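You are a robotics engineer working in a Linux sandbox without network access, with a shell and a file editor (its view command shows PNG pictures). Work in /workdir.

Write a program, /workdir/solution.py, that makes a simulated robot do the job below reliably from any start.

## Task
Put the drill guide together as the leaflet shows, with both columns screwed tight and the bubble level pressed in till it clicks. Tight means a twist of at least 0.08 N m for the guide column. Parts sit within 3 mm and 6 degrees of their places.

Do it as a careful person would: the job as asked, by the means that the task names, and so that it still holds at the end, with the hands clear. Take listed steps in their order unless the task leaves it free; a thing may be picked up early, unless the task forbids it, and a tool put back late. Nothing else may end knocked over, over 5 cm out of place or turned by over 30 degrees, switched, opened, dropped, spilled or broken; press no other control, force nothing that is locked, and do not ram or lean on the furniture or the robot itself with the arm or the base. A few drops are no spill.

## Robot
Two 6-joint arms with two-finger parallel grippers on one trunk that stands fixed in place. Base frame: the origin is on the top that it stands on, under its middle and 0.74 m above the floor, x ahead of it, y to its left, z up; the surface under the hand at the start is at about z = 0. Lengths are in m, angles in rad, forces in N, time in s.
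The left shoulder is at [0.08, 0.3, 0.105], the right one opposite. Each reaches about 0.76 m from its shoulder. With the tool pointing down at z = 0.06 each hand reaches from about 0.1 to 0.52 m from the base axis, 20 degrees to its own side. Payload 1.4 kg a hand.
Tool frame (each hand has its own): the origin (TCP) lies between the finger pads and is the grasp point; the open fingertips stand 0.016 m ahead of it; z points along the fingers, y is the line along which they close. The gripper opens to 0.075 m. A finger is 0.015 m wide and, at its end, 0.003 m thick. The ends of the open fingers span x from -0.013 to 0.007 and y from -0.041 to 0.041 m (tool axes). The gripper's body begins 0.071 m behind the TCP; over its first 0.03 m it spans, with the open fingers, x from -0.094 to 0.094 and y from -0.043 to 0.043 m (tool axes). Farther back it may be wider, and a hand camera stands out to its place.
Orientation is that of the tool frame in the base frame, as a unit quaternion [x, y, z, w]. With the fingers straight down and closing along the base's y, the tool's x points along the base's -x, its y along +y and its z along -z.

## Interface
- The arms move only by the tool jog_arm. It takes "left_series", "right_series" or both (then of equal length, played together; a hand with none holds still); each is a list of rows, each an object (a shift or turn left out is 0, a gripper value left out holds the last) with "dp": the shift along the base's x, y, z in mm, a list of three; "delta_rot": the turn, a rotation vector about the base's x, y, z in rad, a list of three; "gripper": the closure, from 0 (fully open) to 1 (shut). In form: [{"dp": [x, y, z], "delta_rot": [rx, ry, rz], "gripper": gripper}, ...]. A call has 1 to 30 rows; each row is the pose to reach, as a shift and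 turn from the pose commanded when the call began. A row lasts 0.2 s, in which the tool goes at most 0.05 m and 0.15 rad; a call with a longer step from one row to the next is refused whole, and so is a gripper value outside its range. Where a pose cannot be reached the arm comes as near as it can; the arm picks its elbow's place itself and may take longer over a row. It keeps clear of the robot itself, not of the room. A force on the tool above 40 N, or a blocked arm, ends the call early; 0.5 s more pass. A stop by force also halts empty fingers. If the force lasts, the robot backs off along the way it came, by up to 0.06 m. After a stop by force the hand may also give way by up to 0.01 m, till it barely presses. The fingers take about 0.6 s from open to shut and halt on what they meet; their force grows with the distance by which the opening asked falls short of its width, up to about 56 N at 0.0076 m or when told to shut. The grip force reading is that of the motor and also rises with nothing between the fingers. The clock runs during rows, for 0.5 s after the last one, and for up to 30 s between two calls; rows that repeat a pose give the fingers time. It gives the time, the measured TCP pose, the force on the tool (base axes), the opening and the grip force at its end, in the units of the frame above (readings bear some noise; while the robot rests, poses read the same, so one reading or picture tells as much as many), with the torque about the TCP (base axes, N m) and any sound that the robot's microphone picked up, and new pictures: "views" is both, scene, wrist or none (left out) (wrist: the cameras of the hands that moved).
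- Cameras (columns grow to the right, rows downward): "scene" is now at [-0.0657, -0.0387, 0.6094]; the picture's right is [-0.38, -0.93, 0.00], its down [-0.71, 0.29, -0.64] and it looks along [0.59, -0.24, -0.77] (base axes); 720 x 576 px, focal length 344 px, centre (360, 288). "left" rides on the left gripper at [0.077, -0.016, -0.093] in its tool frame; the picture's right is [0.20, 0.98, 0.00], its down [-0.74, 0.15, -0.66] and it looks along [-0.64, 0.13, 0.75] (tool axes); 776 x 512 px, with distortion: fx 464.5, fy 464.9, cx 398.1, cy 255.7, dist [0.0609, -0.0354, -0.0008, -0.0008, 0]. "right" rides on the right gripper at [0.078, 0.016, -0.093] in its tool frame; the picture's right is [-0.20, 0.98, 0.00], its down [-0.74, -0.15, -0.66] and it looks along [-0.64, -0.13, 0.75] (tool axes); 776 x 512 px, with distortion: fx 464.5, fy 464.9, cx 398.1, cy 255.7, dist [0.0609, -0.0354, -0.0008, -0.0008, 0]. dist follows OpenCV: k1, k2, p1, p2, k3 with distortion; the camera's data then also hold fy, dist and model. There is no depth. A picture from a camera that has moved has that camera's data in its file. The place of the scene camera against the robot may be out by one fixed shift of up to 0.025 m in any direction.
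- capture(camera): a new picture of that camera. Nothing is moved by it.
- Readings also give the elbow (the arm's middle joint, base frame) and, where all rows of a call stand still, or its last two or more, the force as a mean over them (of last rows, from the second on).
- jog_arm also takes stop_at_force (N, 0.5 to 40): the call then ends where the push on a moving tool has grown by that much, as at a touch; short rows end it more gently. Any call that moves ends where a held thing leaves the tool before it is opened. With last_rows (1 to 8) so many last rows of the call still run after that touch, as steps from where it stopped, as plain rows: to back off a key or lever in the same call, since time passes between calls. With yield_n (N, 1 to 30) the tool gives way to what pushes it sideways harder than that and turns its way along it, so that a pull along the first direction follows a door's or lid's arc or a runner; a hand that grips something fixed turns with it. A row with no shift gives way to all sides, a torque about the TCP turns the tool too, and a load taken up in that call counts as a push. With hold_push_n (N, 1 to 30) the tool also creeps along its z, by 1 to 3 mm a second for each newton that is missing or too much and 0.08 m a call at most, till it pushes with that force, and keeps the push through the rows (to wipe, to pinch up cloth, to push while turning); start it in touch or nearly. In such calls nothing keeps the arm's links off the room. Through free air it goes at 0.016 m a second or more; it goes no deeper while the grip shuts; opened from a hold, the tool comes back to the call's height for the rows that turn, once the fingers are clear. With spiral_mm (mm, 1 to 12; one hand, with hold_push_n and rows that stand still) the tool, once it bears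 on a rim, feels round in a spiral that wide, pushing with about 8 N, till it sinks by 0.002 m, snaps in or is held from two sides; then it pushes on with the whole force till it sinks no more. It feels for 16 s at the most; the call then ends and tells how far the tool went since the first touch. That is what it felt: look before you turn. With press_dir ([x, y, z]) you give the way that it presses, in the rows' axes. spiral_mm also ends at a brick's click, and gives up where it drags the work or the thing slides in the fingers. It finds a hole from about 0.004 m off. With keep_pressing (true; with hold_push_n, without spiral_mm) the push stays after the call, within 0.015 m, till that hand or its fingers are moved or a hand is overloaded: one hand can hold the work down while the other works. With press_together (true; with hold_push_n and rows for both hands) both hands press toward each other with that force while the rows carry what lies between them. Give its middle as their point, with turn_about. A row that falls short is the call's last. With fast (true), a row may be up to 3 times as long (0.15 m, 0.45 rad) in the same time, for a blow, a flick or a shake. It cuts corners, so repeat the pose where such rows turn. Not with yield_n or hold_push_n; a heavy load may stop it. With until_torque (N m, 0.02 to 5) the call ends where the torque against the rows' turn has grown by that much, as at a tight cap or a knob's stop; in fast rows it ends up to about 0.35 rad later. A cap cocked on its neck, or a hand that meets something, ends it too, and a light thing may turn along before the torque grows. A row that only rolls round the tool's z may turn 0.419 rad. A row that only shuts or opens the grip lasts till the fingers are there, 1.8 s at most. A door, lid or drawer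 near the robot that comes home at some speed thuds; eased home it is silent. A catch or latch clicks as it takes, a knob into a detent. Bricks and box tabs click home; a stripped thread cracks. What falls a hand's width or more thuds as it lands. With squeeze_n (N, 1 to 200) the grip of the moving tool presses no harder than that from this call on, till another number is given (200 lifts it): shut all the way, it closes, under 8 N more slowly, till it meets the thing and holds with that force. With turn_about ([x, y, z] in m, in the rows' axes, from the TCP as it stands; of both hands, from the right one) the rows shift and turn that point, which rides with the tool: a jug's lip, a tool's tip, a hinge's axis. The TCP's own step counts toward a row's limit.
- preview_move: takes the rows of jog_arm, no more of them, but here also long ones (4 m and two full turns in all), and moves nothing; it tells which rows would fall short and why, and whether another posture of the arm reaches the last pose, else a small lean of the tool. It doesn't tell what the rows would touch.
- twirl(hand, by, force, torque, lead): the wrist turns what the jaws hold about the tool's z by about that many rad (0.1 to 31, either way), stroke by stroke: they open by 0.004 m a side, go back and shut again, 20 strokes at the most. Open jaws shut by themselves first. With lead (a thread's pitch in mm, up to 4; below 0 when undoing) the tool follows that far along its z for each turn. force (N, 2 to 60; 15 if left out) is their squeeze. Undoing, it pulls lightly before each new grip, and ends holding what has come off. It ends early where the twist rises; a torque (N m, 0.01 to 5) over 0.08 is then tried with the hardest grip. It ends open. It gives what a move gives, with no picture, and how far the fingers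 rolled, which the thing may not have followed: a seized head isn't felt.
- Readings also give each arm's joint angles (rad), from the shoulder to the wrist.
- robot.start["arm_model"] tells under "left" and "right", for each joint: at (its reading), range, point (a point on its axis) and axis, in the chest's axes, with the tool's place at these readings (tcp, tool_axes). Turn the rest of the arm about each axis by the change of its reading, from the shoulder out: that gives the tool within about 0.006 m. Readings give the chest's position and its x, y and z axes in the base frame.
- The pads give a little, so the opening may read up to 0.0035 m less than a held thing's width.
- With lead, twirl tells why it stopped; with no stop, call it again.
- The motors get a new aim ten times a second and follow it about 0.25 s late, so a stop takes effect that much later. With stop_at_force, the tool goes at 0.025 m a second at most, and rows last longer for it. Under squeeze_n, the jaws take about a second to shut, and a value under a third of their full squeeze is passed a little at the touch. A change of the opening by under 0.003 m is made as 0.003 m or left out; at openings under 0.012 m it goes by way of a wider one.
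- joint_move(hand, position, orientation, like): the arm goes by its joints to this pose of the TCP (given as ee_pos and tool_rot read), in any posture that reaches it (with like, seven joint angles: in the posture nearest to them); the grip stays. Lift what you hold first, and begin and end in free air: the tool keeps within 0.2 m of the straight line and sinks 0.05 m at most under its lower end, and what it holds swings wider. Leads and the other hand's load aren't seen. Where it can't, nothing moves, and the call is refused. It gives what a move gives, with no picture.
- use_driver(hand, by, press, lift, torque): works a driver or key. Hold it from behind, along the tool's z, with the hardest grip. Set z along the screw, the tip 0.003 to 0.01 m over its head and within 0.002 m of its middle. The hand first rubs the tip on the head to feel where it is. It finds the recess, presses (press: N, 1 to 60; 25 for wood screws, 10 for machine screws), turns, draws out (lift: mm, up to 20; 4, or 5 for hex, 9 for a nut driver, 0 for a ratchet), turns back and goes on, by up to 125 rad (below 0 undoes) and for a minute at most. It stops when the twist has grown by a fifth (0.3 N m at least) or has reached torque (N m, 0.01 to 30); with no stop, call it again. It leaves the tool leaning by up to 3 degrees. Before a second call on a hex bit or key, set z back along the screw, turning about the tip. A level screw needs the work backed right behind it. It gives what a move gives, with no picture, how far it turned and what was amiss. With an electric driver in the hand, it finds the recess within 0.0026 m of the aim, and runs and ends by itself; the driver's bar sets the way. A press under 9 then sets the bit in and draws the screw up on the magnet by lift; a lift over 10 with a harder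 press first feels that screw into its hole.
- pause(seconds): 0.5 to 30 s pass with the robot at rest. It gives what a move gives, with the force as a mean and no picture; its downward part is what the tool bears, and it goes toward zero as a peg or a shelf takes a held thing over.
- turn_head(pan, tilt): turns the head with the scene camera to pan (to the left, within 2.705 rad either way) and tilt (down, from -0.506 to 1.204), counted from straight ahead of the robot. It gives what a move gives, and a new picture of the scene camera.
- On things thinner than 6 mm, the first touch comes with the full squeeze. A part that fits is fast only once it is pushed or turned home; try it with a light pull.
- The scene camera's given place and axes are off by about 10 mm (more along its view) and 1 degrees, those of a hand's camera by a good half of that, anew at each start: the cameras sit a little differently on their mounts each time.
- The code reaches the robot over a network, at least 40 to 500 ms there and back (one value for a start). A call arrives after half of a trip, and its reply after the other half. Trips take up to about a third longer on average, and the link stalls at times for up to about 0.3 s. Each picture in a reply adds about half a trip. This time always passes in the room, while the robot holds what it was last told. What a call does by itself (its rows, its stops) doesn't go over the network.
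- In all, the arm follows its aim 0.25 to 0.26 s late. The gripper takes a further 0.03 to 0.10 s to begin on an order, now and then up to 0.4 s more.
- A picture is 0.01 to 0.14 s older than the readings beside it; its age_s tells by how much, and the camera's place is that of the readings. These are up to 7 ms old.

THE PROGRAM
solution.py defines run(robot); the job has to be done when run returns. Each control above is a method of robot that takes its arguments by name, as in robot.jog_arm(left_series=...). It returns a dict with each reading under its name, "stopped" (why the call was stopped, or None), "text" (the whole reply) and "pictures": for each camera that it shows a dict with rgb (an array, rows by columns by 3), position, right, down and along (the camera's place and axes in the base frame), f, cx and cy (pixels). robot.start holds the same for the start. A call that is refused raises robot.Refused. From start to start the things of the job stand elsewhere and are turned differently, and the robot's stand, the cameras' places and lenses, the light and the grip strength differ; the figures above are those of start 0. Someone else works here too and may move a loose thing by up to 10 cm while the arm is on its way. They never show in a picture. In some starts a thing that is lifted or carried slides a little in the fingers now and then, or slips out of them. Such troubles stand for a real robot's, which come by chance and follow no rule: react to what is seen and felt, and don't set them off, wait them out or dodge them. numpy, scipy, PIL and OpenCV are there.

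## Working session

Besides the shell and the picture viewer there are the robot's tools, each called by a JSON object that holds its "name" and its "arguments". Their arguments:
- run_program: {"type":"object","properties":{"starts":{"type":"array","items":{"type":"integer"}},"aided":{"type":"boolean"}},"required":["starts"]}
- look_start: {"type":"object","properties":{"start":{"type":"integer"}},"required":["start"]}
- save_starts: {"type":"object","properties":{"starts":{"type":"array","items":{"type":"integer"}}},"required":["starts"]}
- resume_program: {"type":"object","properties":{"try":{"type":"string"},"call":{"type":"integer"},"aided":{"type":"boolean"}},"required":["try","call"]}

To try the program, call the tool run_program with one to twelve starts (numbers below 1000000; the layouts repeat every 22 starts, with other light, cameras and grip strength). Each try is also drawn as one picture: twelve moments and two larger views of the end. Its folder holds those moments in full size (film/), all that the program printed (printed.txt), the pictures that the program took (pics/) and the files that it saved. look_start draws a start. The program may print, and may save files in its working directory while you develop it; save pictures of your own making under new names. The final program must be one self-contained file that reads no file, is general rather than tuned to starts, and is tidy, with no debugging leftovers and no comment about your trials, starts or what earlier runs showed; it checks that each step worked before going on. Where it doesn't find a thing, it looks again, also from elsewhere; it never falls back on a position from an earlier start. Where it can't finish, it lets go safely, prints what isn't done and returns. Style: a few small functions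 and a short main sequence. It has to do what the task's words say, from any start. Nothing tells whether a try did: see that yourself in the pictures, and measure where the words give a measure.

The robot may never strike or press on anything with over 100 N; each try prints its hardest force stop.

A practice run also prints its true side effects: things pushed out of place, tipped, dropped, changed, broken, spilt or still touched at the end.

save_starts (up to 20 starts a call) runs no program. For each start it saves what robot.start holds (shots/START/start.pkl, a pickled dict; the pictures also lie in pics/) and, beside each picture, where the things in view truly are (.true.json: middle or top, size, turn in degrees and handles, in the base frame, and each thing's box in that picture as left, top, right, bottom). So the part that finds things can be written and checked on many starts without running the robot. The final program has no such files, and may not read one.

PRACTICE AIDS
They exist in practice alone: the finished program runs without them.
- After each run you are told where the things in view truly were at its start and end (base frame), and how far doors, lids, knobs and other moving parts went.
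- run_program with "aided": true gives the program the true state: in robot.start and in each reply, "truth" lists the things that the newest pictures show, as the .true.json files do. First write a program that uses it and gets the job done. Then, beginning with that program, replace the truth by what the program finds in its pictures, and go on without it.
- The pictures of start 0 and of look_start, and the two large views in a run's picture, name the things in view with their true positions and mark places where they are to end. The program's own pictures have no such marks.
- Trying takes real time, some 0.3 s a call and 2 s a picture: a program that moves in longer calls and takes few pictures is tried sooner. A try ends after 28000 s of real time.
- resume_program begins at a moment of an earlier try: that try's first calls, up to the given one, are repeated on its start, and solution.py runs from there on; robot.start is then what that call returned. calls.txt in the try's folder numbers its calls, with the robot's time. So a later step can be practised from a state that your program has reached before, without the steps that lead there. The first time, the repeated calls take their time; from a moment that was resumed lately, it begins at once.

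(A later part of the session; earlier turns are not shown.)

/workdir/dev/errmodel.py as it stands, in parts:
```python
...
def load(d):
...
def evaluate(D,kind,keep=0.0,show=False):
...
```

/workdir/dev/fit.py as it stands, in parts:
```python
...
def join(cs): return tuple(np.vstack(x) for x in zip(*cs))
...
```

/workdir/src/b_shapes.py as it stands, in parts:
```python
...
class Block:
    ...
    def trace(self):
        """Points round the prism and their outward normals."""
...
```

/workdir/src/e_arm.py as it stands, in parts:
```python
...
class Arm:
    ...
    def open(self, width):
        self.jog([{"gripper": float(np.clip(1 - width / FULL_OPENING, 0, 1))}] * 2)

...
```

```bash
cd /workdir && cat src/f_cell.py src/g_steps.py
```

```text
# ---------------------------------------------------------------- hand and eye together

SURVEY = (((0.41, -0.13, 0.12), 80, 10), ((0.35, -0.16, 0.12), 85, 5), ((0.26, -0.18, 0.12), 85, 5))
BERTH = 16 * MM
FINE = (10, 7, 4, 3, 2)
IN_PADS = np.array([0.3 * DEG, 0.7 * DEG, 0.3 * DEG, 0.4 * MM, 0.15 * MM, 0.4 * MM])


class Cell:
    """The arm and the kit, and what is known of them."""

    def __init__(self, robot):
        self.arm, self.kit = Arm(robot), Kit()
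        self.pads = Body("pads", self.arm.tool)
        self.wanted, self.held, self.grasp = None, None, None
        self.dice = np.random.default_rng(0)

    def survey(self):
        arm, kit = self.arm, self.kit
        arm.move(pose((0.40, -0.22, 0.13), aim(60 * DEG, 10 * DEG)))
        seen, read = [], []
        for place, azimuth, lean in SURVEY:
            arm.move(pose(place, aim(azimuth * DEG, lean * DEG)))
            if not seen:
                arm.picture().fit([arm.fingers], {arm.camera: doubt(0.5, 0.5, 4, 8)}, (40, 30, 20, 12, 6, 4, 3, 2), [])
                view = arm.picture()
                kit.board.local = upright(0.405, -0.135, 0)
                _, found = view.scan(kit.base, [], 0.12, np.arange(-12, 13, 4) * DEG, 5 * MM)
                kit.board.local = found @ inverse(kit.base.local)
                view.fit([kit.base], {arm.tool: doubt(4, 4, 4, 4), kit.board: doubt(0, 3, 10, 0)}, (25, 20, 12, 8, 5, 3, 2))
                arm.learn()
            self.look(wide=True)
            seen.append(arm.tool.world[:3, 3])
            read.append(arm.read[:3, 3])
            self.align(np.array(seen), np.array(read))

    def align(self, seen, read):
        """Turns and shifts the map so that the seen places of the tool agree with the read ones."""
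        a, b = ((p - p.mean(0)) @ (1, 1j, 0) for p in (seen, read))
        turn = upright(0, 0, 0, np.angle(np.vdot(a, b) + 1e-9))
        change = pose((read.mean(0) - carry(turn, seen.mean(0))) * (1, 1, 0)) @ turn
        for body in (self.kit.board, self.arm.tool):
            body.local = change @ body.local
        self.arm.learn()

    def look(self, wide=False, doubts=None):
        """Takes a picture and brings the hand, the base, the wanted part and the doubted ones into line with it."""
        arm, kit = self.arm, self.kit
        view = arm.picture()
        movable = [body for body in (kit.base, self.wanted) if body and body.parent is kit.board]
        loose = {body: doubt(0, 0.5, 0.7, 0) for body in movable}
        loose[arm.tool] = doubt(1, 1, 6, 4) if wide else doubt(0.6, 0.6, 2, 2)
        loose.update(doubts or {})
        if wide:
            view.fit(kit.bodies, {arm.tool: loose[arm.tool]}, (30, 22, 16, 10))
        view.fit(kit.bodies, loose, FINE)
        for body in movable:
            if not view.shows(body) and self.refit(view, body, body, doubt(0, 5, 6, 0)):
                view.fit(kit.bodies, loose, FINE)
        arm.learn()
        return view

    def refit(self, view, body, mover, wide):
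        """Tries a wider fit of one body and keeps it if the picture bears it out clearly better."""
        local, (count, hits) = mover.local, view.support[body]
        view.fit([body], {mover: wide}, (24, 16) + FINE, self.kit.bodies)
        better = view.shows(body, max(0.5, hits + 0.12))
        if not better:
            mover.local, view.support[body] = local, (count, hits)
        return better

    def watch(self, view):
        """Finds how the part lies in the fingers now, as it may have turned or slid."""
        self.pads.local = self.grasp
        view.fit([self.held], {self.pads: IN_PADS}, FINE, self.kit.bodies)
        if self.refit(view, self.held, self.pads, 8 * IN_PADS * (0.2, 1, 0.2, 1, 0.2, 1)):
            self.grasp = self.pads.local

    def clasp(self, part, point, across):
        """Ties a part to the hand, with its gripped point midway between the pads and square to them."""
        local = inverse(self.arm.tool.world) @ part.world
        self.grasp = self.pads.local = pose(carry(local, point) * (1, 0, 1))
        square = rotation(np.cross(local[:3, :3] @ across, (0, 1, 0))) @ local[:3, :3]
        self.held, part.parent, part.local = part, self.pads, pose(-square @ point, square)

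    def in_hand(self):
        return inverse(self.arm.tool.world) @ self.held.world

    def spheres(self):
        """Spheres that cover the hand and what it holds."""
        spheres = hand_spheres(self.arm.fingers.width)
        if self.held:
            return np.r_[spheres, np.pad(carry(self.in_hand(), self.held.skin()), ((0, 0), (0, 1)))]
        return spheres

    def near(self, tool, spread):
        """A random pose near the given one, mostly higher and nearer to the arm."""
        lean = 0 if self.held else self.dice.uniform(-2, 6) * spread
        turn = rotation(self.dice.normal(0, 5 * spread) * UP) @ tool[:3, :3] @ rotation((0, -lean, 0))
        return pose(tool[:3, 3] + self.dice.normal((-0.3, -0.5, 0.6), 1.0) * spread, turn)

    def route(self, goal):
        """A way to the goal that is in reach and gives everything a berth, grown from both ends."""
        spheres, ends = self.spheres(), np.array([self.arm.tool.world, goal])
        gaps = self.kit.clearance(ends, spheres, [self.held])

        def free(start, end):
            poses = np.array(line(start, end, 0.008))
            away = np.linalg.norm(poses[:, None, :3, 3] - ends[:, :3, 3], axis=2)
            need = np.minimum(BERTH, (gaps - MM + 0.15 * away).min(1))
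            return (self.kit.clearance(poses, spheres, [self.held]) >= need).all() and self.arm.leeway(poses[::-2]) > 0.02

        trees, sample = ([[ends[0]]], [[ends[1]]]), goal
        for count in range(600):
            ways = [min(tree, key=lambda way: np.dot(apart(way[-1], sample), (1, 0.1))) for tree in trees]
            links = [free(way[-1], sample) for way in ways]
            if all(links):
                way, short = ways[0] + [sample] + ways[1][::-1], [ends[0]]
                while len(way) > 1:
                    way = way[next((k for k in range(len(way) - 1, 1, -1) if free(way[0], way[k])), 1):]
                    short.append(way[0])
                return short[1:]
            for tree, way, link in zip(trees, ways, links):
                tree += [way + [sample]] * int(link)
            start, end = (tree[self.dice.integers(len(tree))][-1] for tree in trees)
            sample = self.near(between(start, end, self.dice.choice([0, 0.3, 0.5, 0.7, 1])), min(0.05, 0.02 + count * MM))
        raise Trouble("no clear way was found")

    def travel(self, goal):
        for waypoint in self.route(goal):
            if not self.arm.move(waypoint):
                raise Trouble("the arm was stopped on its way")
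        return self.look(wide=True)

    def ease(self, tools, opening, ignore):
        """How well tool poses suit, from 1 at best to below 0: by reach and by the room round the hand."""
        reach = self.arm.leeway(tools) / 0.25
        if reach < 0:
            return -9
        spheres = hand_spheres(opening)
        spheres[spheres[:, 2] > -15 * MM, 3] -= 10 * MM
        return min(1, reach, self.kit.clearance(tools, spheres, ignore).min() / (12 * MM))


# ---------------------------------------------------------------- taking and fitting parts

# In mm, degrees and N: the point gripped on the part, its place ahead of the tool's origin, the leans of the tool that
# suit, the part's width, the squeeze, and the lift that frees it from its packing.
Grip = namedtuple("Grip", "point depth leans width force lift")
GRIPS = {"bushing": Grip((0, 0, 23.5), 9, (5, 12, 20), 25, 30, 25),
         "pin": Grip((0, 0, 33), 6, (15, 20, 25), 12, 30, 30),
         "level": Grip((0, 0, 13), 10, (20, 25), 18, 30, 20),
         "column": Grip((0, 0, 72.5), 15, (22, 26, 30), 16, 35, 25),
         "spring": Grip((0, 0, 54), 6, (45, 50), 23, 20, 25),
         "carriage": Grip((-36, 0, 17), 6, (32, 36), 38, 55, 20),
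         "spindle": Grip((0, 0, 110), 7, (55, 58, 62), 19, 40, 64)}

# A place on the base in mm: where, and the height of the part's foot as it enters, as it is let go, and at home.
Seat = namedtuple("Seat", "at mouth rest home")
AZIMUTHS = np.arange(-30, 121, 10)
NUDGES = ((0, 0), (0, 0), (1.3, 0), (-1.3, 0), (0, 1.3), (0, -1.3), (2.5, 0), (-2.5, 0), (1.5, 1.5), (-1.5, -1.5),
          (1.5, -1.5), (-1.5, 1.5))
PITCH = 1.5
BACK = np.array([0.65, 0.0, -0.76])


def hold(part, azimuth, lean):
    """The tool's pose in the frame of the part that it grips."""
    grip = GRIPS[part.name]
    return pose(np.array(grip.point) * MM, aim(azimuth * DEG, lean * DEG)) @ pose((MM, 0, -grip.depth * MM))


def backed(tool, distance):
    """The tool's pose drawn back along its camera's line of sight."""
    return tool @ pose(BACK * distance * MM)


def opening(part):
    return (GRIPS[part.name].width + 18) * MM


def seated(cell, seat, height, yaw=0.0):
    return cell.kit.base.world @ upright(*np.array([*seat.at, height]) * MM, yaw)


def place(cell, part, seat):
    """Where the part's foot is from the seat's axis and the base's underside, in mm."""
    return carry(inverse(seated(cell, seat, 0)), part.world[:3, 3]) / MM


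def best_yaw(cell, part, grasp, seat):
    """The part's turn at which the hand has most room at the seat, and how well that suits."""
    options = []
    around = [b for b in cell.kit.bodies if b is part or b.name == "column" and b.distance(seated(cell, seat, 100)[None, :3, 3]) < 0]
    for azimuth in [0] if part.name == "carriage" else AZIMUTHS:
        yaw = 0 if part.name == "carriage" else azimuth * DEG - np.arctan2(grasp[1, 2], grasp[0, 2])
        above, down = (seated(cell, seat, height, yaw) @ grasp for height in (seat.mouth + 18, seat.rest))
        ease = cell.ease([above, down, backed(down, 25), backed(down, 50)], opening(part), around)
        options.append((ease - 0.005 * abs(azimuth - 75), yaw))
    return max(options)


def best_grasp(cell, part, seat):
    """The hold on the part that suits best, both where it is and at its seat."""
    grip, options = GRIPS[part.name], []
    for rank, lean in enumerate(grip.leans):
        there = best_yaw(cell, part, hold(part, 0, lean), seat)[0]
        for azimuth in [0] if part.name == "carriage" else AZIMUTHS - heading(part.world) / DEG:
            tool = part.world @ hold(part, azimuth, lean)
            way = [backed(tool, 45), backed(tool, 22), tool, pose(grip.lift * MM * UP) @ tool]
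            here = cell.ease(way, opening(part), [part]) - 0.002 * abs(azimuth - 75)
            options.append((min(here, there) + 0.2 * here - 0.1 * rank, way))
    for ease, way in sorted(options, key=lambda option: -option[0]):
        if ease > -0.3 and cell.arm.clears_body(way):
            return inverse(part.world) @ way[2]
    raise Trouble(f"the hand has no room at the {part.name}")


def pick(cell, part, seat):
    arm, grip = cell.arm, GRIPS[part.name]
    grasp = best_grasp(cell, part, seat)
    cell.wanted = part
    arm.open(opening(part))
    cell.travel(backed(part.world @ grasp, 45))
    for distance in (22, 0):
        arm.move(backed(part.world @ grasp, distance), stride=0.012)
        if not cell.look().shows(part, 0.4):
            raise Trouble(f"the {part.name} is not where it was")
    arm.grip(grip.force)
    cell.look(doubts={part: doubt(1, 1, 1, 0.3)})
    cell.clasp(part, np.array(grip.point) * MM, grasp[:3, 1])
    arm.shift(grip.lift * MM * UP, stride=0.01)
    check_hold(cell, part)
    cell.watch(cell.look())


def check_hold(cell, part):
    if abs(cell.arm.fingers.width / MM - GRIPS[part.name].width) > 4:
        raise Trouble(f"the {part.name} is not in the hand")


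def centre(cell, part, seat, goal, height):
    """Brings the part's foot over the seat at that height."""
    for share in (1, 0.7, 0.7, 0.7, 0.7, 0.7):
        cell.arm.move(between(cell.arm.tool.world, goal(height), share), stride=0.008)
        check_hold(cell, part)
        cell.look()
        distance = inverse(goal(place(cell, part, seat)[2]) @ cell.in_hand()) @ part.world
        if np.linalg.norm(distance[:3, 3]) < 0.6 * MM:
            return


def lower(cell, part, seat, goal):
    """Lowers the part till it is down or held up; gives how far the hand trails its command, in mm."""
    height, lag = place(cell, part, seat)[2], 0
    while height > seat.rest + 0.7 and lag < 6:
        step = 8 - lag if height > seat.mouth - 4 else 20
        target = max(height - step, seat.rest - 1.5)
        free = cell.arm.move(goal(target), stride=0.004, stop_at_force=12)
        check_hold(cell, part)
        cell.look()
        height = place(cell, part, seat)[2]
        lag = max(0, lag + height - target) if free else 6
    return lag


def insert(cell, part, seat):
    """Carries the part to its seat and lowers it; where it catches, it is lifted and tried a little to one side."""
    yaw = best_yaw(cell, part, inverse(cell.in_hand()), seat)[1]
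    aside = np.zeros(3)

    def goal(height):
        return pose(aside) @ seated(cell, seat, height, yaw) @ inverse(cell.in_hand())

    if part.name == "spindle":
        cell.travel(backed(goal(seat.mouth - 40), 110))
    cell.watch(cell.travel(goal(seat.mouth + 18)))
    height = seat.mouth
    for ahead, across in NUDGES:
        aside = cell.arm.tool.world[:3, 1] * across * MM + np.cross(cell.arm.tool.world[:3, 1], UP) * ahead * MM
        centre(cell, part, seat, goal, height + 3)
        lag = lower(cell, part, seat, goal)
        height = place(cell, part, seat)[2]
        if height < seat.rest + 2:
            return
        cell.arm.shift((lag + 10) * MM * UP, stride=0.006)
        cell.watch(cell.look())
    raise Trouble(f"the {part.name} does not go into its place")


def let_go(cell, part, seat, height):
    cell.arm.open(opening(part))
    yaw = heading(inverse(cell.kit.base.world) @ part.world)
    part.attach(cell.kit.base, seated(cell, seat, height, 0 if part.name == "carriage" else yaw))
    cell.held = None


def withdraw(cell, part, loose):
    for distance in (25, 25):
        cell.arm.move(backed(cell.arm.tool.world, distance), stride=0.012)
        view = cell.look(doubts={part: loose})
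    return view


def fit_part(cell, part, seat):
    pick(cell, part, seat)
    insert(cell, part, seat)
    let_go(cell, part, seat, seat.home)
    withdraw(cell, part, doubt(0.3, 0.3, 0.1, 0.5))


def press_level(cell, level, seat):
    arm = cell.arm
    arm.open(0.003)

    def above(height):
        return pose(seated(cell, seat, seat.home + 15 + height)[:3, 3], aim(75 * DEG, 0)) @ pose((0, 0, -15.5 * MM))

    cell.travel(above(15))
    arm.move(above(4), stride=0.008)
    cell.look()
    arm.move(above(1), stride=0.008)
    for _ in range(10):
        if arm.clicks or not arm.jog([{"dp": [0, 0, -3]}] * 2):
            break
    arm.move(above(20))
    arm.open(0.05)
    level.attach(cell.kit.base, seated(cell, seat, 24.2))
    cell.look(doubts={level: doubt(0, 0, 0.1, 1)})
    if not arm.clicks:
        raise Trouble("the level did not click")


def stroke(cell, column, force, sweep, **options):
    """Grips the column, turns it clockwise by the sweep and returns open; tells whether the turn was stopped."""
    arm = cell.arm

    def around(first, last):
        return [pose(column.world[:3, 3]) @ hold(column, azimuth, 28) for azimuth in np.linspace(first, last, 14)]

    now = np.arctan2(*arm.tool.world[1::-1, 2]) / DEG
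    arm.move(*around(now, 80)[1 if abs(now - 80) > 15 else -1:])
    cell.look()
    arm.move(around(80, 80)[0], stride=0.008)
    arm.grip(force)
    check_hold(cell, column)
    free = arm.move(*around(80, 80 - sweep)[1:], **options)
    arm.open(0.03)
    return not free


def screw(cell, column, seat):
    """Runs the column down its stud, then tightens it till the twist rises twice running."""
    for _ in range(5):
        left = place(cell, column, seat)[2] - seat.home
        if left < 0.6:
            break
        for _ in range(int(np.clip(left / PITCH * 4, 2, 14))):
            stroke(cell, column, 15, 90)
            column.local = column.local @ pose(-PITCH / 4 * MM * UP * (place(cell, column, seat)[2] > seat.home))
        cell.arm.move(pose(column.world[:3, 3]) @ hold(column, 30, 28))
        cell.arm.move(backed(pose(column.world[:3, 3]) @ hold(column, 70, 28), 30))
        cell.look(doubts={column: doubt(0, 0, 0, 2)})
    stops = 0
    for _ in range(8):
        stops = stops + 1 if stroke(cell, column, 38, 45, until_torque=0.14) else 0
        if stops == 2:
            break
    withdraw(cell, column, doubt(0, 0, 0, 1))
    if stops < 2 or place(cell, column, seat)[2] > seat.home + 1.2:
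        raise Trouble("the column is not tight")


def fit_column(cell, column, at):
    seat = Seat(at, STUD_TOP, 36, PLATE_TOP)
    pick(cell, column, seat)
    insert(cell, column, seat)
    let_go(cell, column, seat, seat.rest)
    screw(cell, column, seat)


def set_aside(cell, carriage):
    aside = Seat((85, -105), 0, 0, 0)
    pick(cell, carriage, aside)
    insert(cell, carriage, aside)
    let_go(cell, carriage, aside, 0)
    carriage.attach(cell.kit.board)
    withdraw(cell, carriage, doubt(0, 2, 2, 0))


def assemble(cell):
    parts = cell.kit.parts
    carriage, level = parts["carriage"][0], parts["level"][0]
    cell.survey()
    fit_part(cell, parts["bushing"][0], Seat((0, 0), PLATE_TOP, 15, 15))
    for pin, at in zip(parts["pin"], PIN_HOLES):
        fit_part(cell, pin, Seat(at, PLATE_TOP, 16, 16))
    fit_part(cell, level, Seat(RECESS, PLATE_TOP, 28, 28))
    press_level(cell, level, Seat(RECESS, PLATE_TOP, 28, 28))
    set_aside(cell, carriage)
    for column, at in zip(parts["column"], STUDS):
        fit_column(cell, column, at)
    for spring, at in zip(parts["spring"], STUDS):
        fit_part(cell, spring, Seat(at, 180, 42, PLATE_TOP))
    fit_part(cell, carriage, Seat((0, 0), 180, 100, 100))
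    fit_part(cell, parts["spindle"][0], Seat((0, 0), 124, 33, 33))
    cell.travel(pose((0.33, -0.26, 0.15), aim(50 * DEG, 25 * DEG)))
```

```bash
cd /workdir && for f in dev/dbg.py dev/x1.py dev/x2.py dev/x3.py dev/env.py dev/sum.py dev/held.py dev/moves.py dev/errmodel.py dev/mont.py; do echo "## $f"; cat $f; done; ls runs; du -sh runs; df -h /workdir | tail -1
```

```text
## dev/dbg.py

# ======================= dev harness =======================
import pickle, os, time, sys
np.set_printoptions(linewidth=220,suppress=True,precision=2)
LOG=[]; NPIC=[0]; OUT=[]
def say(*a):
    OUT.append(' '.join(str(x) for x in a))
def overlay(view,bodies,others=None,z=1):
    im=(255*(view.rgb[:,:,::-1].clip(0,255)/255.)**0.7).astype(np.uint8)
    if z!=1: im=cv2.resize(im,None,fx=z,fy=z,interpolation=cv2.INTER_CUBIC)
    for b in bodies:
        rows=view.outline(b,[o for o in (others or bodies) if o.blocks])
        if not len(rows): continue
        px,n,_=view.pixels(b,rows); f,_,w=view.match(b,rows,2); e=np.abs(((f-px)*n).sum(1))
        for u,ok in zip(px,(e<1.2)&(w>.1)): cv2.circle(im,tuple(np.int32(np.round(((u+.5)*z-.5)*16))),14,(0,255,0) if ok else (0,0,255),-1,cv2.LINE_AA,4)
    return im[::-1,::-1].copy()
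def fmt(T): return f"{np.round(T[:3,3]*1000,1)} r{np.round(rotvec(T[:3,:3])/DEG,1)}"
class Spy:
    def __init__(s,robot): s._r=robot; s.start=robot.start; s.Refused=robot.Refused; s.n=0
    def __getattr__(s,name):
        f=getattr(s._r,name)
        def call(**kw):
            r=f(**kw); s.n+=1
            if name=='capture': NPIC[0]+=1; s.truth=r.get('truth'); return r
            if 'right_ee_pos' not in r: say(f'  [{s.n}] {name}',r['text']); return r
            extra=[l for l in r['text'].split('\n') if not l.startswith(('left_','right_','chest','head','time_s','right joints','stops so'))]
            rows=kw.get('right_series'); d=''
            if rows: d=f"n{len(rows)} dp{np.round(rows[-1].get('dp',[0,0,0]),1)} dr{np.round(np.array(rows[-1].get('delta_rot',[0,0,0]))/DEG,1)}"+(f" g{rows[-1]['gripper']:.2f}" if 'gripper' in rows[-1] else '')
            o={k:(np.round(v,3) if not isinstance(v,str) else v) for k,v in kw.items() if k!='right_series'}
            say(f"  [{s.n}] t{r['time_s']:.0f} {name if name!='jog_arm' else ''}{d} {' '.join(f'{k}={v}' for k,v in o.items())} -> {np.round(np.array(r['right_ee_pos'])*1000,1)} F{np.array(r['right_wrist_force'])} M{np.array(r['right_moment'])} w{r['right_width']*1000:.1f} gf{r['right_finger_force']}",*(['>>']+extra if extra else []))
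            return r
        return call
def record(view,arm,kit,tag,before=None):
    bodies=kit.bodies
    im=overlay(view,bodies+[arm.fingers]); cv2.putText(im,f'{NPIC[0]} {tag}',(5,25),0,0.7,(0,255,255),2)
    cv2.imwrite(f'v{NPIC[0]:03d}.jpg',im,[cv2.IMWRITE_JPEG_QUALITY,85])
    LOG.append(dict(n=NPIC[0],tag=tag,before=before,after=state(arm,kit),read=arm.read,q=arm.angles,w=arm.fingers.width,truth=getattr(arm.robot,'truth',None)))
    say(f"  pic{NPIC[0]} {tag} tcp{np.round(arm.tool.world[:3,3]*1000,1)} off{np.round(arm.offset*1000,1)} sk{np.round(rotvec(arm.skew)/DEG,1)} "+' '.join(f"{b.name[:4]}{c}/{h:.2f}" for b,(c,h) in view.support.items() if c>=10))
def state(arm,kit):
    al=kit.bodies+[arm.tool,arm.camera,CELL[0].pads]
    return [(b.name,al.index(b.parent) if b.parent else None,b.local.copy()) for b in al]
def finish():
    open('trace.txt','w').write('\n'.join(OUT)+'\n'); pickle.dump(LOG,open('log.pkl','wb'))
## dev/x1.py
TAG=['']; CELL=[None]
_look=Cell.look
def look(s,*a,tag='',**k):
    CELL[0]=s; b=state(s.arm,s.kit); t=time.process_time(); v=_look(s,*a,**k); record(v,s.arm,s.kit,tag or TAG[0],b)
    if s.held: say('     held',fmt(inverse(s.kit.base.world)@s.held.world),tr(s.arm.robot,s.held.name))
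    for p in (k.get('doubts') or {}):
        if p is not s.held: say('     ',p.name,fmt(inverse(s.kit.base.world)@p.world),tr(s.arm.robot,p.name))
    return v
Cell.look=look
_watch=Cell.watch
def watch(s,v):
    g=s.grasp; _watch(s,v); LOG[-1]['after']=state(s.arm,s.kit)
    say('     watch',fmt(inverse(s.kit.base.world)@s.held.world),'d',fmt(inverse(g)@s.pads.local),v.support[s.held][0],round(v.support[s.held][1],2),'SLID' if g is not s.grasp else '')
Cell.watch=watch
_refit=Cell.refit
def refit(s,v,b,m,w):
    l=m.local; h=v.support[b]; r=_refit(s,v,b,m,w)
    if r: say('     REFIT',b.name,fmt(inverse(l)@m.local),np.round(h,2),np.round(v.support[b],2))
    return r
Cell.refit=refit
def tr(robot,*names):
    t=getattr(robot,'truth',None) or []
    if isinstance(t,dict): t=t.get('things',[])
    return ' | '.join(f"{x['name'][-8:]} {np.round(np.array(x['centre'])*1000,1)} y{x['yaw']} t{x.get('tilt')}" for x in t if any(' '+n in x['name'] for n in names))
def restore(robot,no,run,pic):
    now=robot.start; st=pickle.load(open(f'/workdir/shots/{no}/start.pkl','rb')); robot.start=st
    c=Cell(robot); e=[e for e in pickle.load(open(f'/workdir/runs/{run}/log.pkl','rb')) if e['n']<=pic][-1]
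    al=c.kit.bodies+[c.arm.tool,c.arm.camera,c.pads]
    for b,(n,par,loc) in zip(al,e['after']):
        b.parent=al[par] if par is not None else None; b.local=loc
        if b.parent is c.pads: c.held=b
    c.grasp=c.pads.local.copy()
    c.arm.read=e['read']; c.arm.learn(); c.arm.take(now); NPIC[0]=pic
    return c
## dev/x2.py
def _wrap(name):
    f=globals()[name]
    def g(*a,**k):
        t=time.process_time(); 
        if not name.startswith('best'): say('==',name,*[x.name if isinstance(x,Body) else x for x in a[1:] if isinstance(x,(Body,tuple))]); TAG[0]=name
        r=f(*a,**k)
        if name=='best_grasp': T=a[1].world@r; say('   grasp az',round(np.arctan2(T[1,2],T[0,2])/DEG),'lean',round(np.arccos(-T[2,2])/DEG),'cpu',round(time.process_time()-t,1))
        if name=='best_yaw': say('      yaw',np.round(r[0],2),np.round(r[1]/DEG))
        return r
    globals()[name]=g
for _n in ('pick','insert','let_go','press_level','screw','best_grasp','best_yaw'): _wrap(_n)
_route=Cell.route
def route(s,goal):
    t=time.process_time(); r=_route(s,goal); say('   route',[np.round(p[:3,3]*1000) for p in r],'cpu',round(time.process_time()-t,1)); return r
Cell.route=route
def run(robot):
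    t0=time.time()
    try: assemble(Cell(Spy(robot)))
    except Trouble as t: say('TROUBLE',t); print(t)
    finally: finish(); print('real',round(time.time()-t0),'cpu',round(time.process_time()),'pics',NPIC[0])
## dev/x3.py
def run(robot):
    try:
        c=restore(Spy(robot),11,'019_start11',155); a=c.arm
        a.grip(45); c.look()
        for k in range(6):
            ok=a.shift(np.array([95,-10,119])*MM/4); c.look()
            if not ok: break
    except Trouble as t: say('TROUBLE',t); print(t)
    finally: finish()
## dev/env.py
import glob,pickle,numpy as np,sys
exec(''.join(open(f).read() for f in sorted(glob.glob('/workdir/src/[a-z]_*.py')) if not f.endswith('z_main.py')))
np.set_printoptions(linewidth=220,suppress=True,precision=2)
def load_start(n): return pickle.load(open(f'/workdir/shots/{n}/start.pkl','rb'))
import json,os,copy
sys.path.insert(0,'/workdir/dev'); from mont import mont
exec(open('/workdir/dev/dbg.py').read())
def run_dir(r): return sorted(glob.glob(f'/workdir/runs/{r}*'))[0]
def pics_of(r): return [f for f in sorted(glob.glob(run_dir(r)+'/pics/*_right.json'))]
def load_pic(f):
    p=json.load(open(f)); p['rgb']=cv2.imread(f[:-5]+'.png')[:,:,::-1].copy(); return p
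def replay(r,n,which='after',f=None):
    "kit, tool, view for logged picture n of run r"
    e=[e for e in pickle.load(open(run_dir(r)+'/log.pkl','rb')) if e['n']==n][-1]
    kit=Kit(); tool=Body('tool'); cam=Body('camera',tool); fing=Fingers('fingers',tool); fing.width=e['w']
    al=kit.bodies+[tool,cam,Body('pads',tool)]
    for b,(nm,par,loc) in zip(al,e[which]): b.parent=al[par] if par is not None else None; b.local=loc
    fs=pics_of(r); first=min(x['n'] for x in pickle.load(open(run_dir(r)+'/log.pkl','rb')))
    return kit,tool,View(load_pic(fs[n if first<4 else n-first+(len(fs)>0 and fs[0].endswith('000_right.json'))]),cam,fing),e
def crop(view,bodies,others,P,size=140,z=4,plain=False):
    im=overlay(view,[] if plain else bodies,others,z); u=(view.project(carry(inverse(view.camera.world),P))+.5)*z
    u=np.array([im.shape[1],im.shape[0]])-u; h=size*z//2
    return cv2.getRectSubPix(im,(2*h,2*h),tuple(map(float,u)))
## dev/sum.py
# one line per step: grasp, seat ease, number of looks, retries
import sys,glob,re
for d in sorted(glob.glob(f'/workdir/runs/{sys.argv[1]}*')):
    try: L=open(d+'/trace.txt').read().split('\n')
    except Exception: continue
    out=[]; cur=None
    for l in L:
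        if l.startswith('== '):
            w=l.split(); cur=dict(k=w[1],n=w[2] if len(w)>2 else '',p=0,x=''); out.append(cur)
        elif cur is None: continue
        elif l.startswith('  pic'): cur['p']+=1
        elif 'grasp az' in l: w=l.split(); cur['x']+=f' {w[2]}/{w[4]}'
        elif l.startswith('      yaw') and cur['k']=='insert': w=l.split(); cur['x']+=f' e{w[1]}y{w[2][:-2]}'
        elif 'watch' in l and cur['k']=='insert': cur['x']+='w'+('!' if 'SLID' in l else '')
        elif l.startswith('TROUBLE'): cur['x']+=' '+l
    print(d[14:],' '.join((f"| {c['n'][:4]}" if c['k']=='pick' else c['k'][0].upper())+f"{c['p']}{c['x']}" for c in out if c['k']!='let_go'))
## dev/held.py
# estimated minus true centre of the held part, in the base's frame (true base pose from the log)
exec(open('/workdir/dev/env.py').read())
H=dict(bushing=13.5,pin=21,level=7.5,column=75,spring=35,carriage=12,spindle=63.2)
KEY=dict(bushing='bushing',pin='fence pin',level='level',column='column',spring='spring',carriage='carriage',spindle='spindle')
def things(e):
    t=e['truth'] or []
    return t.get('things',[]) if isinstance(t,dict) else t
for d in sorted(glob.glob(f'/workdir/runs/{sys.argv[1]}*')):
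    L=pickle.load(open(d+'/log.pkl','rb')); kit=Kit(); tool=Body('tool'); pads=Body('pads',tool); al=kit.bodies+[tool,Body('camera',tool),pads]
    TB=None; cur=None; print(d[14:],end='')
    for e in L:
        for b,(nm,par,loc) in zip(al,e['after']): b.parent=al[par] if par is not None else None; b.local=loc
        for x in things(e):
            if x['name']=='drill guide parts board': TB=upright(*x['centre'][:2],0,x['yaw']*DEG)
        held=[b for b in kit.bodies if b.parent is pads]
        if not held or TB is None: cur=None; continue
        b=held[0]; est=carry(TB@inverse(kit.board.world)@b.world,np.array([0,0,H[b.name]*MM]))
        c=[x for x in things(e) if KEY[b.name] in x['name']]
        if not c: continue
        x=min(c,key=lambda x:np.linalg.norm(x['centre']-est))
        if cur is not b: print(f'\n  {e["n"]} {b.name}',end=' '); cur=b
        err=(est-x['centre'])*1000; tilt=np.arccos(min(1,b.world[2,2]))/DEG
        print(f"({err[0]:.0f},{err[1]:.0f},{err[2]:.1f}|{tilt:.0f}/{x['tilt']})",end='')
    print()
## dev/moves.py
# true changes of things that are not in the hand
import pickle,sys,glob,numpy as np
for d in sorted(glob.glob(f'/workdir/runs/{sys.argv[1]}*')):
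    try: L=pickle.load(open(d+'/log.pkl','rb'))
    except Exception: continue
    last={}; out=[]
    for e in L:
        t=e['truth'] or []
        if isinstance(t,dict): t=t.get('things',[])
        for x in t:
            n=x['name']
            if not any(k in n for k in ('base','board','stand','leaflet')) or 'battery' in n or 'circuit' in n: continue
            p=np.r_[np.array(x['centre'])*1000,x['yaw']]
            if n in last and (np.abs(p-last[n])>=[2,2,2,2]).any(): out.append(f"{e['n']}{e['tag']}:{n.split()[-1]}{(p-last[n]).astype(int)}"); last[n]=p
            last.setdefault(n,p)
    print(d[14:],*out)
## dev/errmodel.py
exec(open('/workdir/dev/env.py').read())
def load(d):
    L=pickle.load(open(d+'/log.pkl','rb')); tr_=open(d+'/trace.txt').read().split('\n')
    no=int(d.split('start')[-1]); lk=Linkage(load_start(no%22 if no>23 else no)); out=[]
    sup={}
    for l in tr_:
        if l.startswith('  pic'):
            w=l.split(); n=int(w[0][3:]); s=[(int(''.join(c for c in x.split('/')[0] if c.isdigit())),float(x.split('/')[1])) for x in w if '/' in x and not x.startswith('spin')]
            sup[n]=(sum(a*b for a,b in s),sum(a for a,b in s))
    for e in L:
        T=[x for x in e['after'] if x[0]=='tool'][0][2]; B=e['after'][0][2]
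        out.append(dict(n=e['n'],q=e['q'],read=e['read'],T=T,B=B,sup=sup[e['n']],tag=e['tag']))
    B=out[-1]['B']
    for o in out: o['T']=B@inverse(o['B'])@o['T']
    return lk,out
def twist(o): return np.r_[o['T'][:3,3]-o['read'][:3,3],rotvec(o['T'][:3,:3]@o['read'][:3,:3].T)]
def feats(lk,q,kind):
    tool,pts,ax=lk.forward(q); p=tool[:3,3]; R=tool[:3,:3]
    J=np.r_[np.cross(ax,p-pts).T,ax.T]; F=[J*kind['joint']*DEG]
    E=np.eye(3); Z=np.zeros((3,3))
    F.append(np.r_[E,Z]*kind['shift']*MM)
    F.append(np.r_[np.cross(E,p-(0.4,-0.13,0)).T,E]*np.array([kind['tilt'],kind['tilt'],kind['yaw']])*DEG)
    F.append(np.r_[R,Z]*kind['tshift']*MM); F.append(np.r_[Z,R]*kind['tturn']*DEG)
    F.append(J*(q-lk.zero)*kind['scale']*DEG)
    g=-(np.cross(ax,p-pts)[:,2]); F.append(J*g/0.3*kind['sag']*DEG)
    F.append(J*np.sin(2*q)*kind['sin']*DEG);F.append(J*np.cos(2*q)*kind['sin']*DEG)
    F.append(np.r_[unit(np.diff(pts[1:4],axis=0)).T,np.zeros((3,2))]*kind['len']*MM)
    return np.hstack(F)
def evaluate(D,kind,keep=0.0,show=False):
    errs=[];old=[]
    for name,(lk,O) in D.items():
        n=feats(lk,O[0]['q'],kind).shape[1]; A=np.eye(n); b=np.zeros(n); w=np.zeros(n); prev=None; res=np.zeros(6); row=[]
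        W=1/np.array([2*MM]*3+[.6*DEG]*3)
        for o in O:
            F=feats(lk,o['q'],kind); y=twist(o); good=o['sup'][0]>0.6*o['sup'][1] and o['sup'][0]>100
            if prev is not None and o['n']>5 and good and np.abs(o['q']-prev['q']).max()>0.35:
                e=F@w+keep*res-y; errs.append(e); old.append(twist(prev)-y); row.append(f"{np.linalg.norm(old[-1][:3])/MM:.0f}>{np.linalg.norm(e[:3])/MM:.0f}")
            if good:
                k=1 if prev is None else min(1,np.abs(o['q']-prev['q']).max()/0.3+0.05)
                A+=k*(F*W[:,None]).T@(F*W[:,None]); b+=k*(F*W[:,None]).T@(y*W); w=np.linalg.solve(A,b); res=y-F@w; prev=o
        if show: print(name,*row)
    f=lambda E:(lambda p,r:f"mm rms {np.sqrt((p**2).mean()):.2f} p95 {np.percentile(p,95):.1f} max {p.max():.1f} deg rms {np.sqrt((r**2).mean()):.2f} max {r.max():.1f}")(np.linalg.norm(np.array(E)[:,:3],axis=1)/MM,np.linalg.norm(np.array(E)[:,3:],axis=1)/DEG)
    return f(errs),f(old)
if __name__=='__main__':
    D={d[14:]:load(d) for d in sorted(glob.glob('/workdir/runs/019*')+glob.glob('/workdir/runs/021*'))}
    base=dict(joint=2,shift=4,tilt=.3,yaw=1.5,tshift=2,tturn=.5,scale=0,sag=0,sin=0,len=0)
    print('old',evaluate(D,base)[1])
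    for ch in ({},dict(scale=1),dict(sag=1),dict(sin=.5),dict(len=2),dict(tshift=5,tturn=2),dict(tilt=2),dict(scale=1,sag=1,len=2),dict(joint=0,tshift=5,tturn=2,tilt=2)):
        print(ch,evaluate(D,{**base,**ch})[0],'| keep.5',evaluate(D,{**base,**ch},.5)[0])
## dev/mont.py
import cv2,numpy as np,sys
def mont(ims,cols,scale=1.0):
    h=max(i.shape[0] for i in ims); w=max(i.shape[1] for i in ims)
    rows=(len(ims)+cols-1)//cols
    M=np.zeros((rows*h,cols*w,3),np.uint8)
    for k,i in enumerate(ims):
        r,c=divmod(k,cols); M[r*h:r*h+i.shape[0],c*w:c*w+i.shape[1]]=i
    if scale!=1: M=cv2.resize(M,None,fx=scale,fy=scale,interpolation=cv2.INTER_AREA if scale<1 else cv2.INTER_CUBIC)
    return M
if __name__=='__main__':
    out=sys.argv[1]; cols=int(sys.argv[2]); sc=float(sys.argv[3])
    ims=[]
    for f in sys.argv[4:]:
        i=cv2.imread(f); cv2.putText(i,f[-28:],(5,20),0,0.6,(0,255,255),2); ims.append(i)
    cv2.imwrite(out,mont(ims,cols,sc))
003_start0
004_start17
005_start15
005_start2
005_start3
005_start39
005_start6
006_start17
007_start17
008_start17
009_start17
010_start17
011_start17
012_start17
013_start17
014_start17
015_start17
016_start17
017_start0
017_start1
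017_start2
017_start3
017_start4
017_start5
018_start3
019_start10
019_start11
019_start6
019_start7
019_start8
019_start9
020_start11
021_start0
021_start1
021_start12
021_start13
021_start14
021_start15
021_start16
021_start18
021_start19
021_start2
021_start20
021_start21
2.8G	runs
/dev/vda        252G  4.3G   77G   6% /
```

View /workdir/start0/pics/000_scene.png

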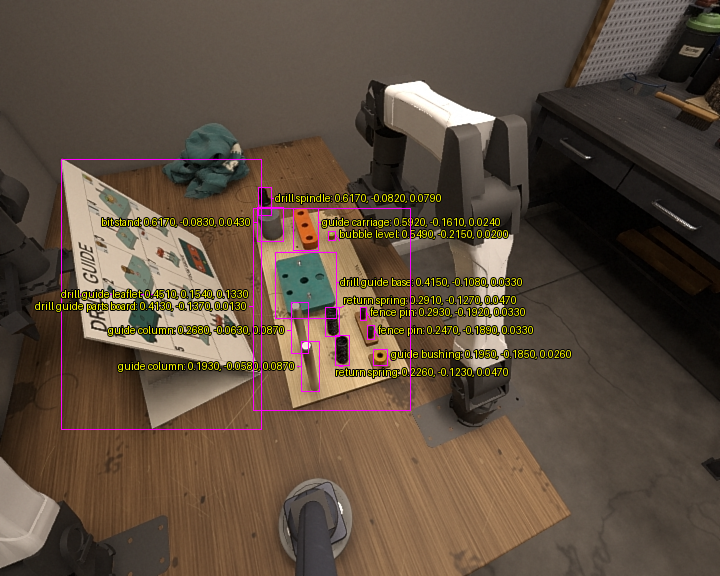

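```bash
cd /workdir && cat > /tmp/em2.py <<'EOF'
__name__='x'
exec(open('/workdir/dev/errmodel.py').read())
D={d[14:]:load(d) for d in sorted(glob.glob('/workdir/runs/019*')+glob.glob('/workdir/runs/021*'))}
base=dict(joint=2,shift=10,tilt=.3,yaw=3,tshift=2,tturn=.5,scale=0,sag=0,sin=0,len=0)
for ch in ({},dict(tshift=0,tturn=0),dict(tshift=0,tturn=0,tilt=0,yaw=0),dict(tshift=0,tturn=0,tilt=0,yaw=0,joint=3),dict(sag=1)):
    print(ch)
    for keep in (0,.5,1): print('   ',keep,evaluate(D,{**base,**ch},keep)[0])
EOF
time python /tmp/em2.py; sed -n 1,12p runs/021_start0/trace.txt | cut -c1-230
```

```text
{}
    0 mm rms 1.69 p95 3.0 max 6.5 deg rms 0.43 max 1.5
    0.5 mm rms 1.64 p95 3.0 max 6.6 deg rms 0.45 max 1.5
    1 mm rms 1.81 p95 3.1 max 6.8 deg rms 0.51 max 1.6
{'tshift': 0, 'tturn': 0}
    0 mm rms 1.82 p95 3.7 max 6.3 deg rms 0.43 max 1.5
    0.5 mm rms 1.70 p95 3.2 max 6.5 deg rms 0.44 max 1.5
    1 mm rms 1.84 p95 3.5 max 6.8 deg rms 0.51 max 1.6
{'tshift': 0, 'tturn': 0, 'tilt': 0, 'yaw': 0}
    0 mm rms 1.90 p95 3.8 max 6.3 deg rms 0.44 max 1.5
    0.5 mm rms 1.79 p95 3.3 max 6.5 deg rms 0.46 max 1.5
    1 mm rms 1.94 p95 3.7 max 6.8 deg rms 0.54 max 1.6
{'tshift': 0, 'tturn': 0, 'tilt': 0, 'yaw': 0, 'joint': 3}
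    0 mm rms 1.88 p95 3.7 max 6.3 deg rms 0.44 max 1.5
    0.5 mm rms 1.77 p95 3.4 max 6.5 deg rms 0.46 max 1.5
    1 mm rms 1.92 p95 3.7 max 6.8 deg rms 0.54 max 1.6
{'sag': 1}
    0 mm rms 1.69 p95 3.0 max 6.3 deg rms 0.40 max 1.4
    0.5 mm rms 1.65 p95 3.0 max 6.5 deg rms 0.41 max 1.4
    1 mm rms 1.80 p95 3.1 max 6.6 deg rms 0.47 max 1.5
  [1] t3 n10 dp[ 0.9 77.9 -1.1] dr[ 4.9 -9.  59.9]  -> [ 399.6 -220.   129.1] F[1.8 0.8 1.8] M[-0.07  0.03 -0.01] w74.9 gf0.1
  [2] t4 n5 dp[10.4 90.  -9.1] dr[ 0.3 -0.1 20.3]  -> [ 410.  -129.5  121.3] F[-1.  -0.1  0. ] M[ 0.01 -0.06 -0.01] w74.9 gf0.0
  pic3  tcp[ 410.4 -128.9  120.4] off[ 0.4  0.6 -0.9] sk[-0.6  1.6  1.7] boar41/0.41 base276/0.95 colu17/1.00 carr88/1.00 stan61/1.00 spin27/0.56
  [6] t8 n4 dp[-60.  -30.5  -0.4] dr[-4.6 -0.5  3.1]  -> [ 349.6 -160.8  120.6] F[2.4 1.3 1.4] M[ 0.   -0.01 -0.04] w74.9 gf0.1
  pic4  tcp[ 352.1 -164.5  119.6] off[ 2.5 -3.7 -1. ] sk[-0.6  1.5  1.8] boar14/1.00 base338/0.93 colu11/0.82 spri76/1.00 spri48/0.88 carr53/0.98 stan32/1.00
  [8] t11 n5 dp[-89.5 -19.1   0.4] dr[-0.4 -0.6  4. ]  -> [ 261.8 -179.4  120.5] F[1.7 0.8 1.1] M[0.04 0.02 0.  ] w74.9 gf0.0
  pic5  tcp[ 261.2 -178.7  119.9] off[-0.6  0.7 -0.6] sk[-0.6  1.3 -2.3] boar126/0.95 base226/0.82 bush44/0.93 pin55/0.80 pin54/0.69 colu134/1.00 spri104/1.00 spri82/0.95
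== pick bushing Seat(at=(0, 0), mouth=30.1, rest=15, home=15)
      yaw 0.93 80.0
      yaw 0.88 80.0
      yaw 0.84 80.0
  [10] preview_move every row is in reach
real	0m32.139s
user	0m31.634s
sys	0m0.232s
```

```bash
cd /workdir && grep -n "SLID" runs/019*/trace.txt runs/021*/trace.txt | cut -c1-200; python - <<'EOF'
import glob,re,collections,numpy as np
S=collections.defaultdict(list); T=[]
for d in glob.glob('/workdir/runs/019*')+glob.glob('/workdir/runs/021*'):
    cur=None
    for l in open(d+'/trace.txt'):
        if l.startswith('== pick'): cur=l.split()[2]
        if l.startswith('     watch'):
            w=l.replace('SLID','').split(); S[cur].append((int(w[-2]),float(w[-1])))
        if l.startswith('  pic'):
            w=l.split(); s=[(int(''.join(c for c in x.split('/')[0] if c.isdigit())),float(x.split('/')[1])) for x in w if '/' in x]
            T.append((sum(a*b for a,b in s)/max(1,sum(a for a,b in s)),sum(a for a,b in s),d[-7:],w[0],w[1]))
for k,v in S.items(): v=np.array(v); print(k,len(v),np.percentile(v[:,0],[0,50,100]),np.percentile(v[:,1],[0,5,25,50]))
print(np.percentile([t[0] for t in T],[0,1,2,5,10,25,50]),np.percentile([t[1] for t in T],[0,1,2,5,10,25,50]))
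print([(round(t[0],2),)+t[1:] for t in sorted(T)[:40]])
EOF
```

```text
runs/021_start0/trace.txt:88:     watch [-114.9  -90.5   27.9] r[-1.9  0.4 -0.1] d [-1.6 -0.   1.9] r[-0.  2.  0.] 41 0.93 SLID
runs/021_start1/trace.txt:79:     watch [-116.3  -91.1   27.2] r[-2.4  0.8  0.1] d [-1.9 -0.1  2.2] r[ 0.2  2.5 -0.1] 40 0.88 SLID
runs/021_start14/trace.txt:204:     watch [  2.5 -34.8  48.3] r[ 0.9 -0.6 12. ] d [ 0.8 -0.1 -0.8] r[ 0.  -1.4 -0. ] 28 0.96 SLID
runs/021_start19/trace.txt:972:     watch [-4.6 -0.  76.7] r[ 0.   1.  34.5] d [ 0.7 -0.1 -1.9] r[ 0.1  3.9 -0. ] 107 0.84 SLID
runs/021_start2/trace.txt:488:     watch [-227.6   30.9   23.9] r[-0.1  0.4 -0. ] d [ 2.9 -0.2 -0.8] r[-0.1  0.   0. ] 70 0.53 SLID
runs/021_start2/trace.txt:497:     watch [-49.7  -6.3  61.5] r[5.4 0.1 9.2] d [ 8.4  0.  -3.4] r[-0.5 -6.1  0.2] 76 0.83 SLID
runs/021_start2/trace.txt:536:     watch [-50.5  -4.5  55.1] r[-2.2  1.2  9.6] d [ 1.3  0.2 -0.6] r[-0.4  2.7  0.2] 70 0.93 SLID
runs/021_start2/trace.txt:581:     watch [-48.3  -1.3  60. ] r[-1.3  0.6  9.5] d [ 1.6  0.1 -0.7] r[-0.2  2.9  0.1] 64 0.88 SLID
runs/021_start2/trace.txt:660:     watch [-49.5  -1.6  58.2] r[-1.2  0.7  9.8] d [ 1.4  0.2 -0.6] r[-0.3  1.9  0.1] 62 0.87 SLID
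runs/021_start2/trace.txt:707:     watch [-49.5  -5.7  53. ] r[-3.2  1.2  9.7] d [ 1.7 -0.1 -0.7] r[ 0.4  2.7 -0.2] 57 0.89 SLID
bushing 24 [63. 64. 68.] [0.67   0.7    0.7475 0.815 ]
pin 46 [38. 41. 44.] [0.65  0.715 0.9   0.96 ]
level 22 [25. 28. 31.] [0.59   0.6    0.6125 0.75  ]
carriage 31 [105. 132. 161.] [0.75  0.815 0.86  0.89 ]
column 44 [57. 77. 81.] [0.53   0.7615 0.8575 0.89  ]
spring 27 [59. 68. 71.] [0.61  0.821 0.93  0.96 ]
spindle 12 [ 90.  98. 119.] [0.76   0.7655 0.79   0.84  ]
[0.32735484 0.70428736 0.74286697 0.78900872 0.81677424 0.85172795
 0.88367983] [ 73.  106.  122.  158.  248.9 349.  506. ]
[(0.33, 310, 'start19', 'pic223', 'insert'), (0.35, 266, 'start19', 'pic224', 'insert'), (0.35, 656, 'start21', 'pic73', 'pick'), (0.36, 400, 'start13', 'pic58', 'pick'), (0.36, 341, 'start13', 'pic60', 'pick'), (0.37, 364, 'start13', 'pic59', 'pick'), (0.37, 882, 'start21', 'pic72', 'pick'), (0.41, 288, 'start19', 'pic222', 'insert'), (0.44, 198, 'start19', 'pic221', 'insert'), (0.44, 159, 'start19', 'pic220', 'insert'), (0.49, 486, 'start19', 'pic211', 'insert'), (0.53, 310, 'start19', 'pic225', 'insert'), (0.55, 312, 'start19', 'pic226', 'insert'), (0.55, 313, 'start19', 'pic227', 'insert'), (0.57, 311, 'start19', 'pic228', 'insert'), (0.58, 119, '_start9', 'pic159', 'insert'), (0.61, 131, '_start9', 'pic161', 'insert'), (0.62, 126, '_start9', 'pic158', 'insert'), (0.62, 99, '_start8', 'pic199', 'pick'), (0.63, 142, 'start19', 'pic219', 'insert'), (0.64, 116, '_start0', 'pic195', 'pick'), (0.65, 141, '_start9', 'pic162', 'insert'), (0.67, 190, '_start9', 'pic163', 'insert'), (0.68, 161, '_start1', 'pic137', 'insert'), (0.68, 307, '_start2', 'pic113', 'pick'), (0.68, 364, 'start14', 'pic68', 'insert'), (0.68, 109, '_start6', 'pic208', 'insert'), (0.7, 109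, '_start6', 'pic207', 'insert'), (0.7, 170, '_start9', 'pic221', 'insert'), (0.7, 180, '_start1', 'pic138', 'insert'), (0.7, 107, '_start6', 'pic206', 'insert'), (0.7, 228, '_start1', 'pic139', 'insert'), (0.7, 287, 'start13', 'pic46', 'pick'), (0.71, 422, 'start15', 'pic50', 'pick'), (0.71, 116, 'start14', 'pic196', 'pick'), (0.71, 309, 'start19', 'pic229', 'insert'), (0.71, 277, 'start15', 'pic51', 'pick'), (0.71, 183, '_start1', 'pic183', 'pick'), (0.72, 196, '_start1', 'pic182', 'pick'), (0.72, 326, '_start8', 'pic67', 'insert')]
```

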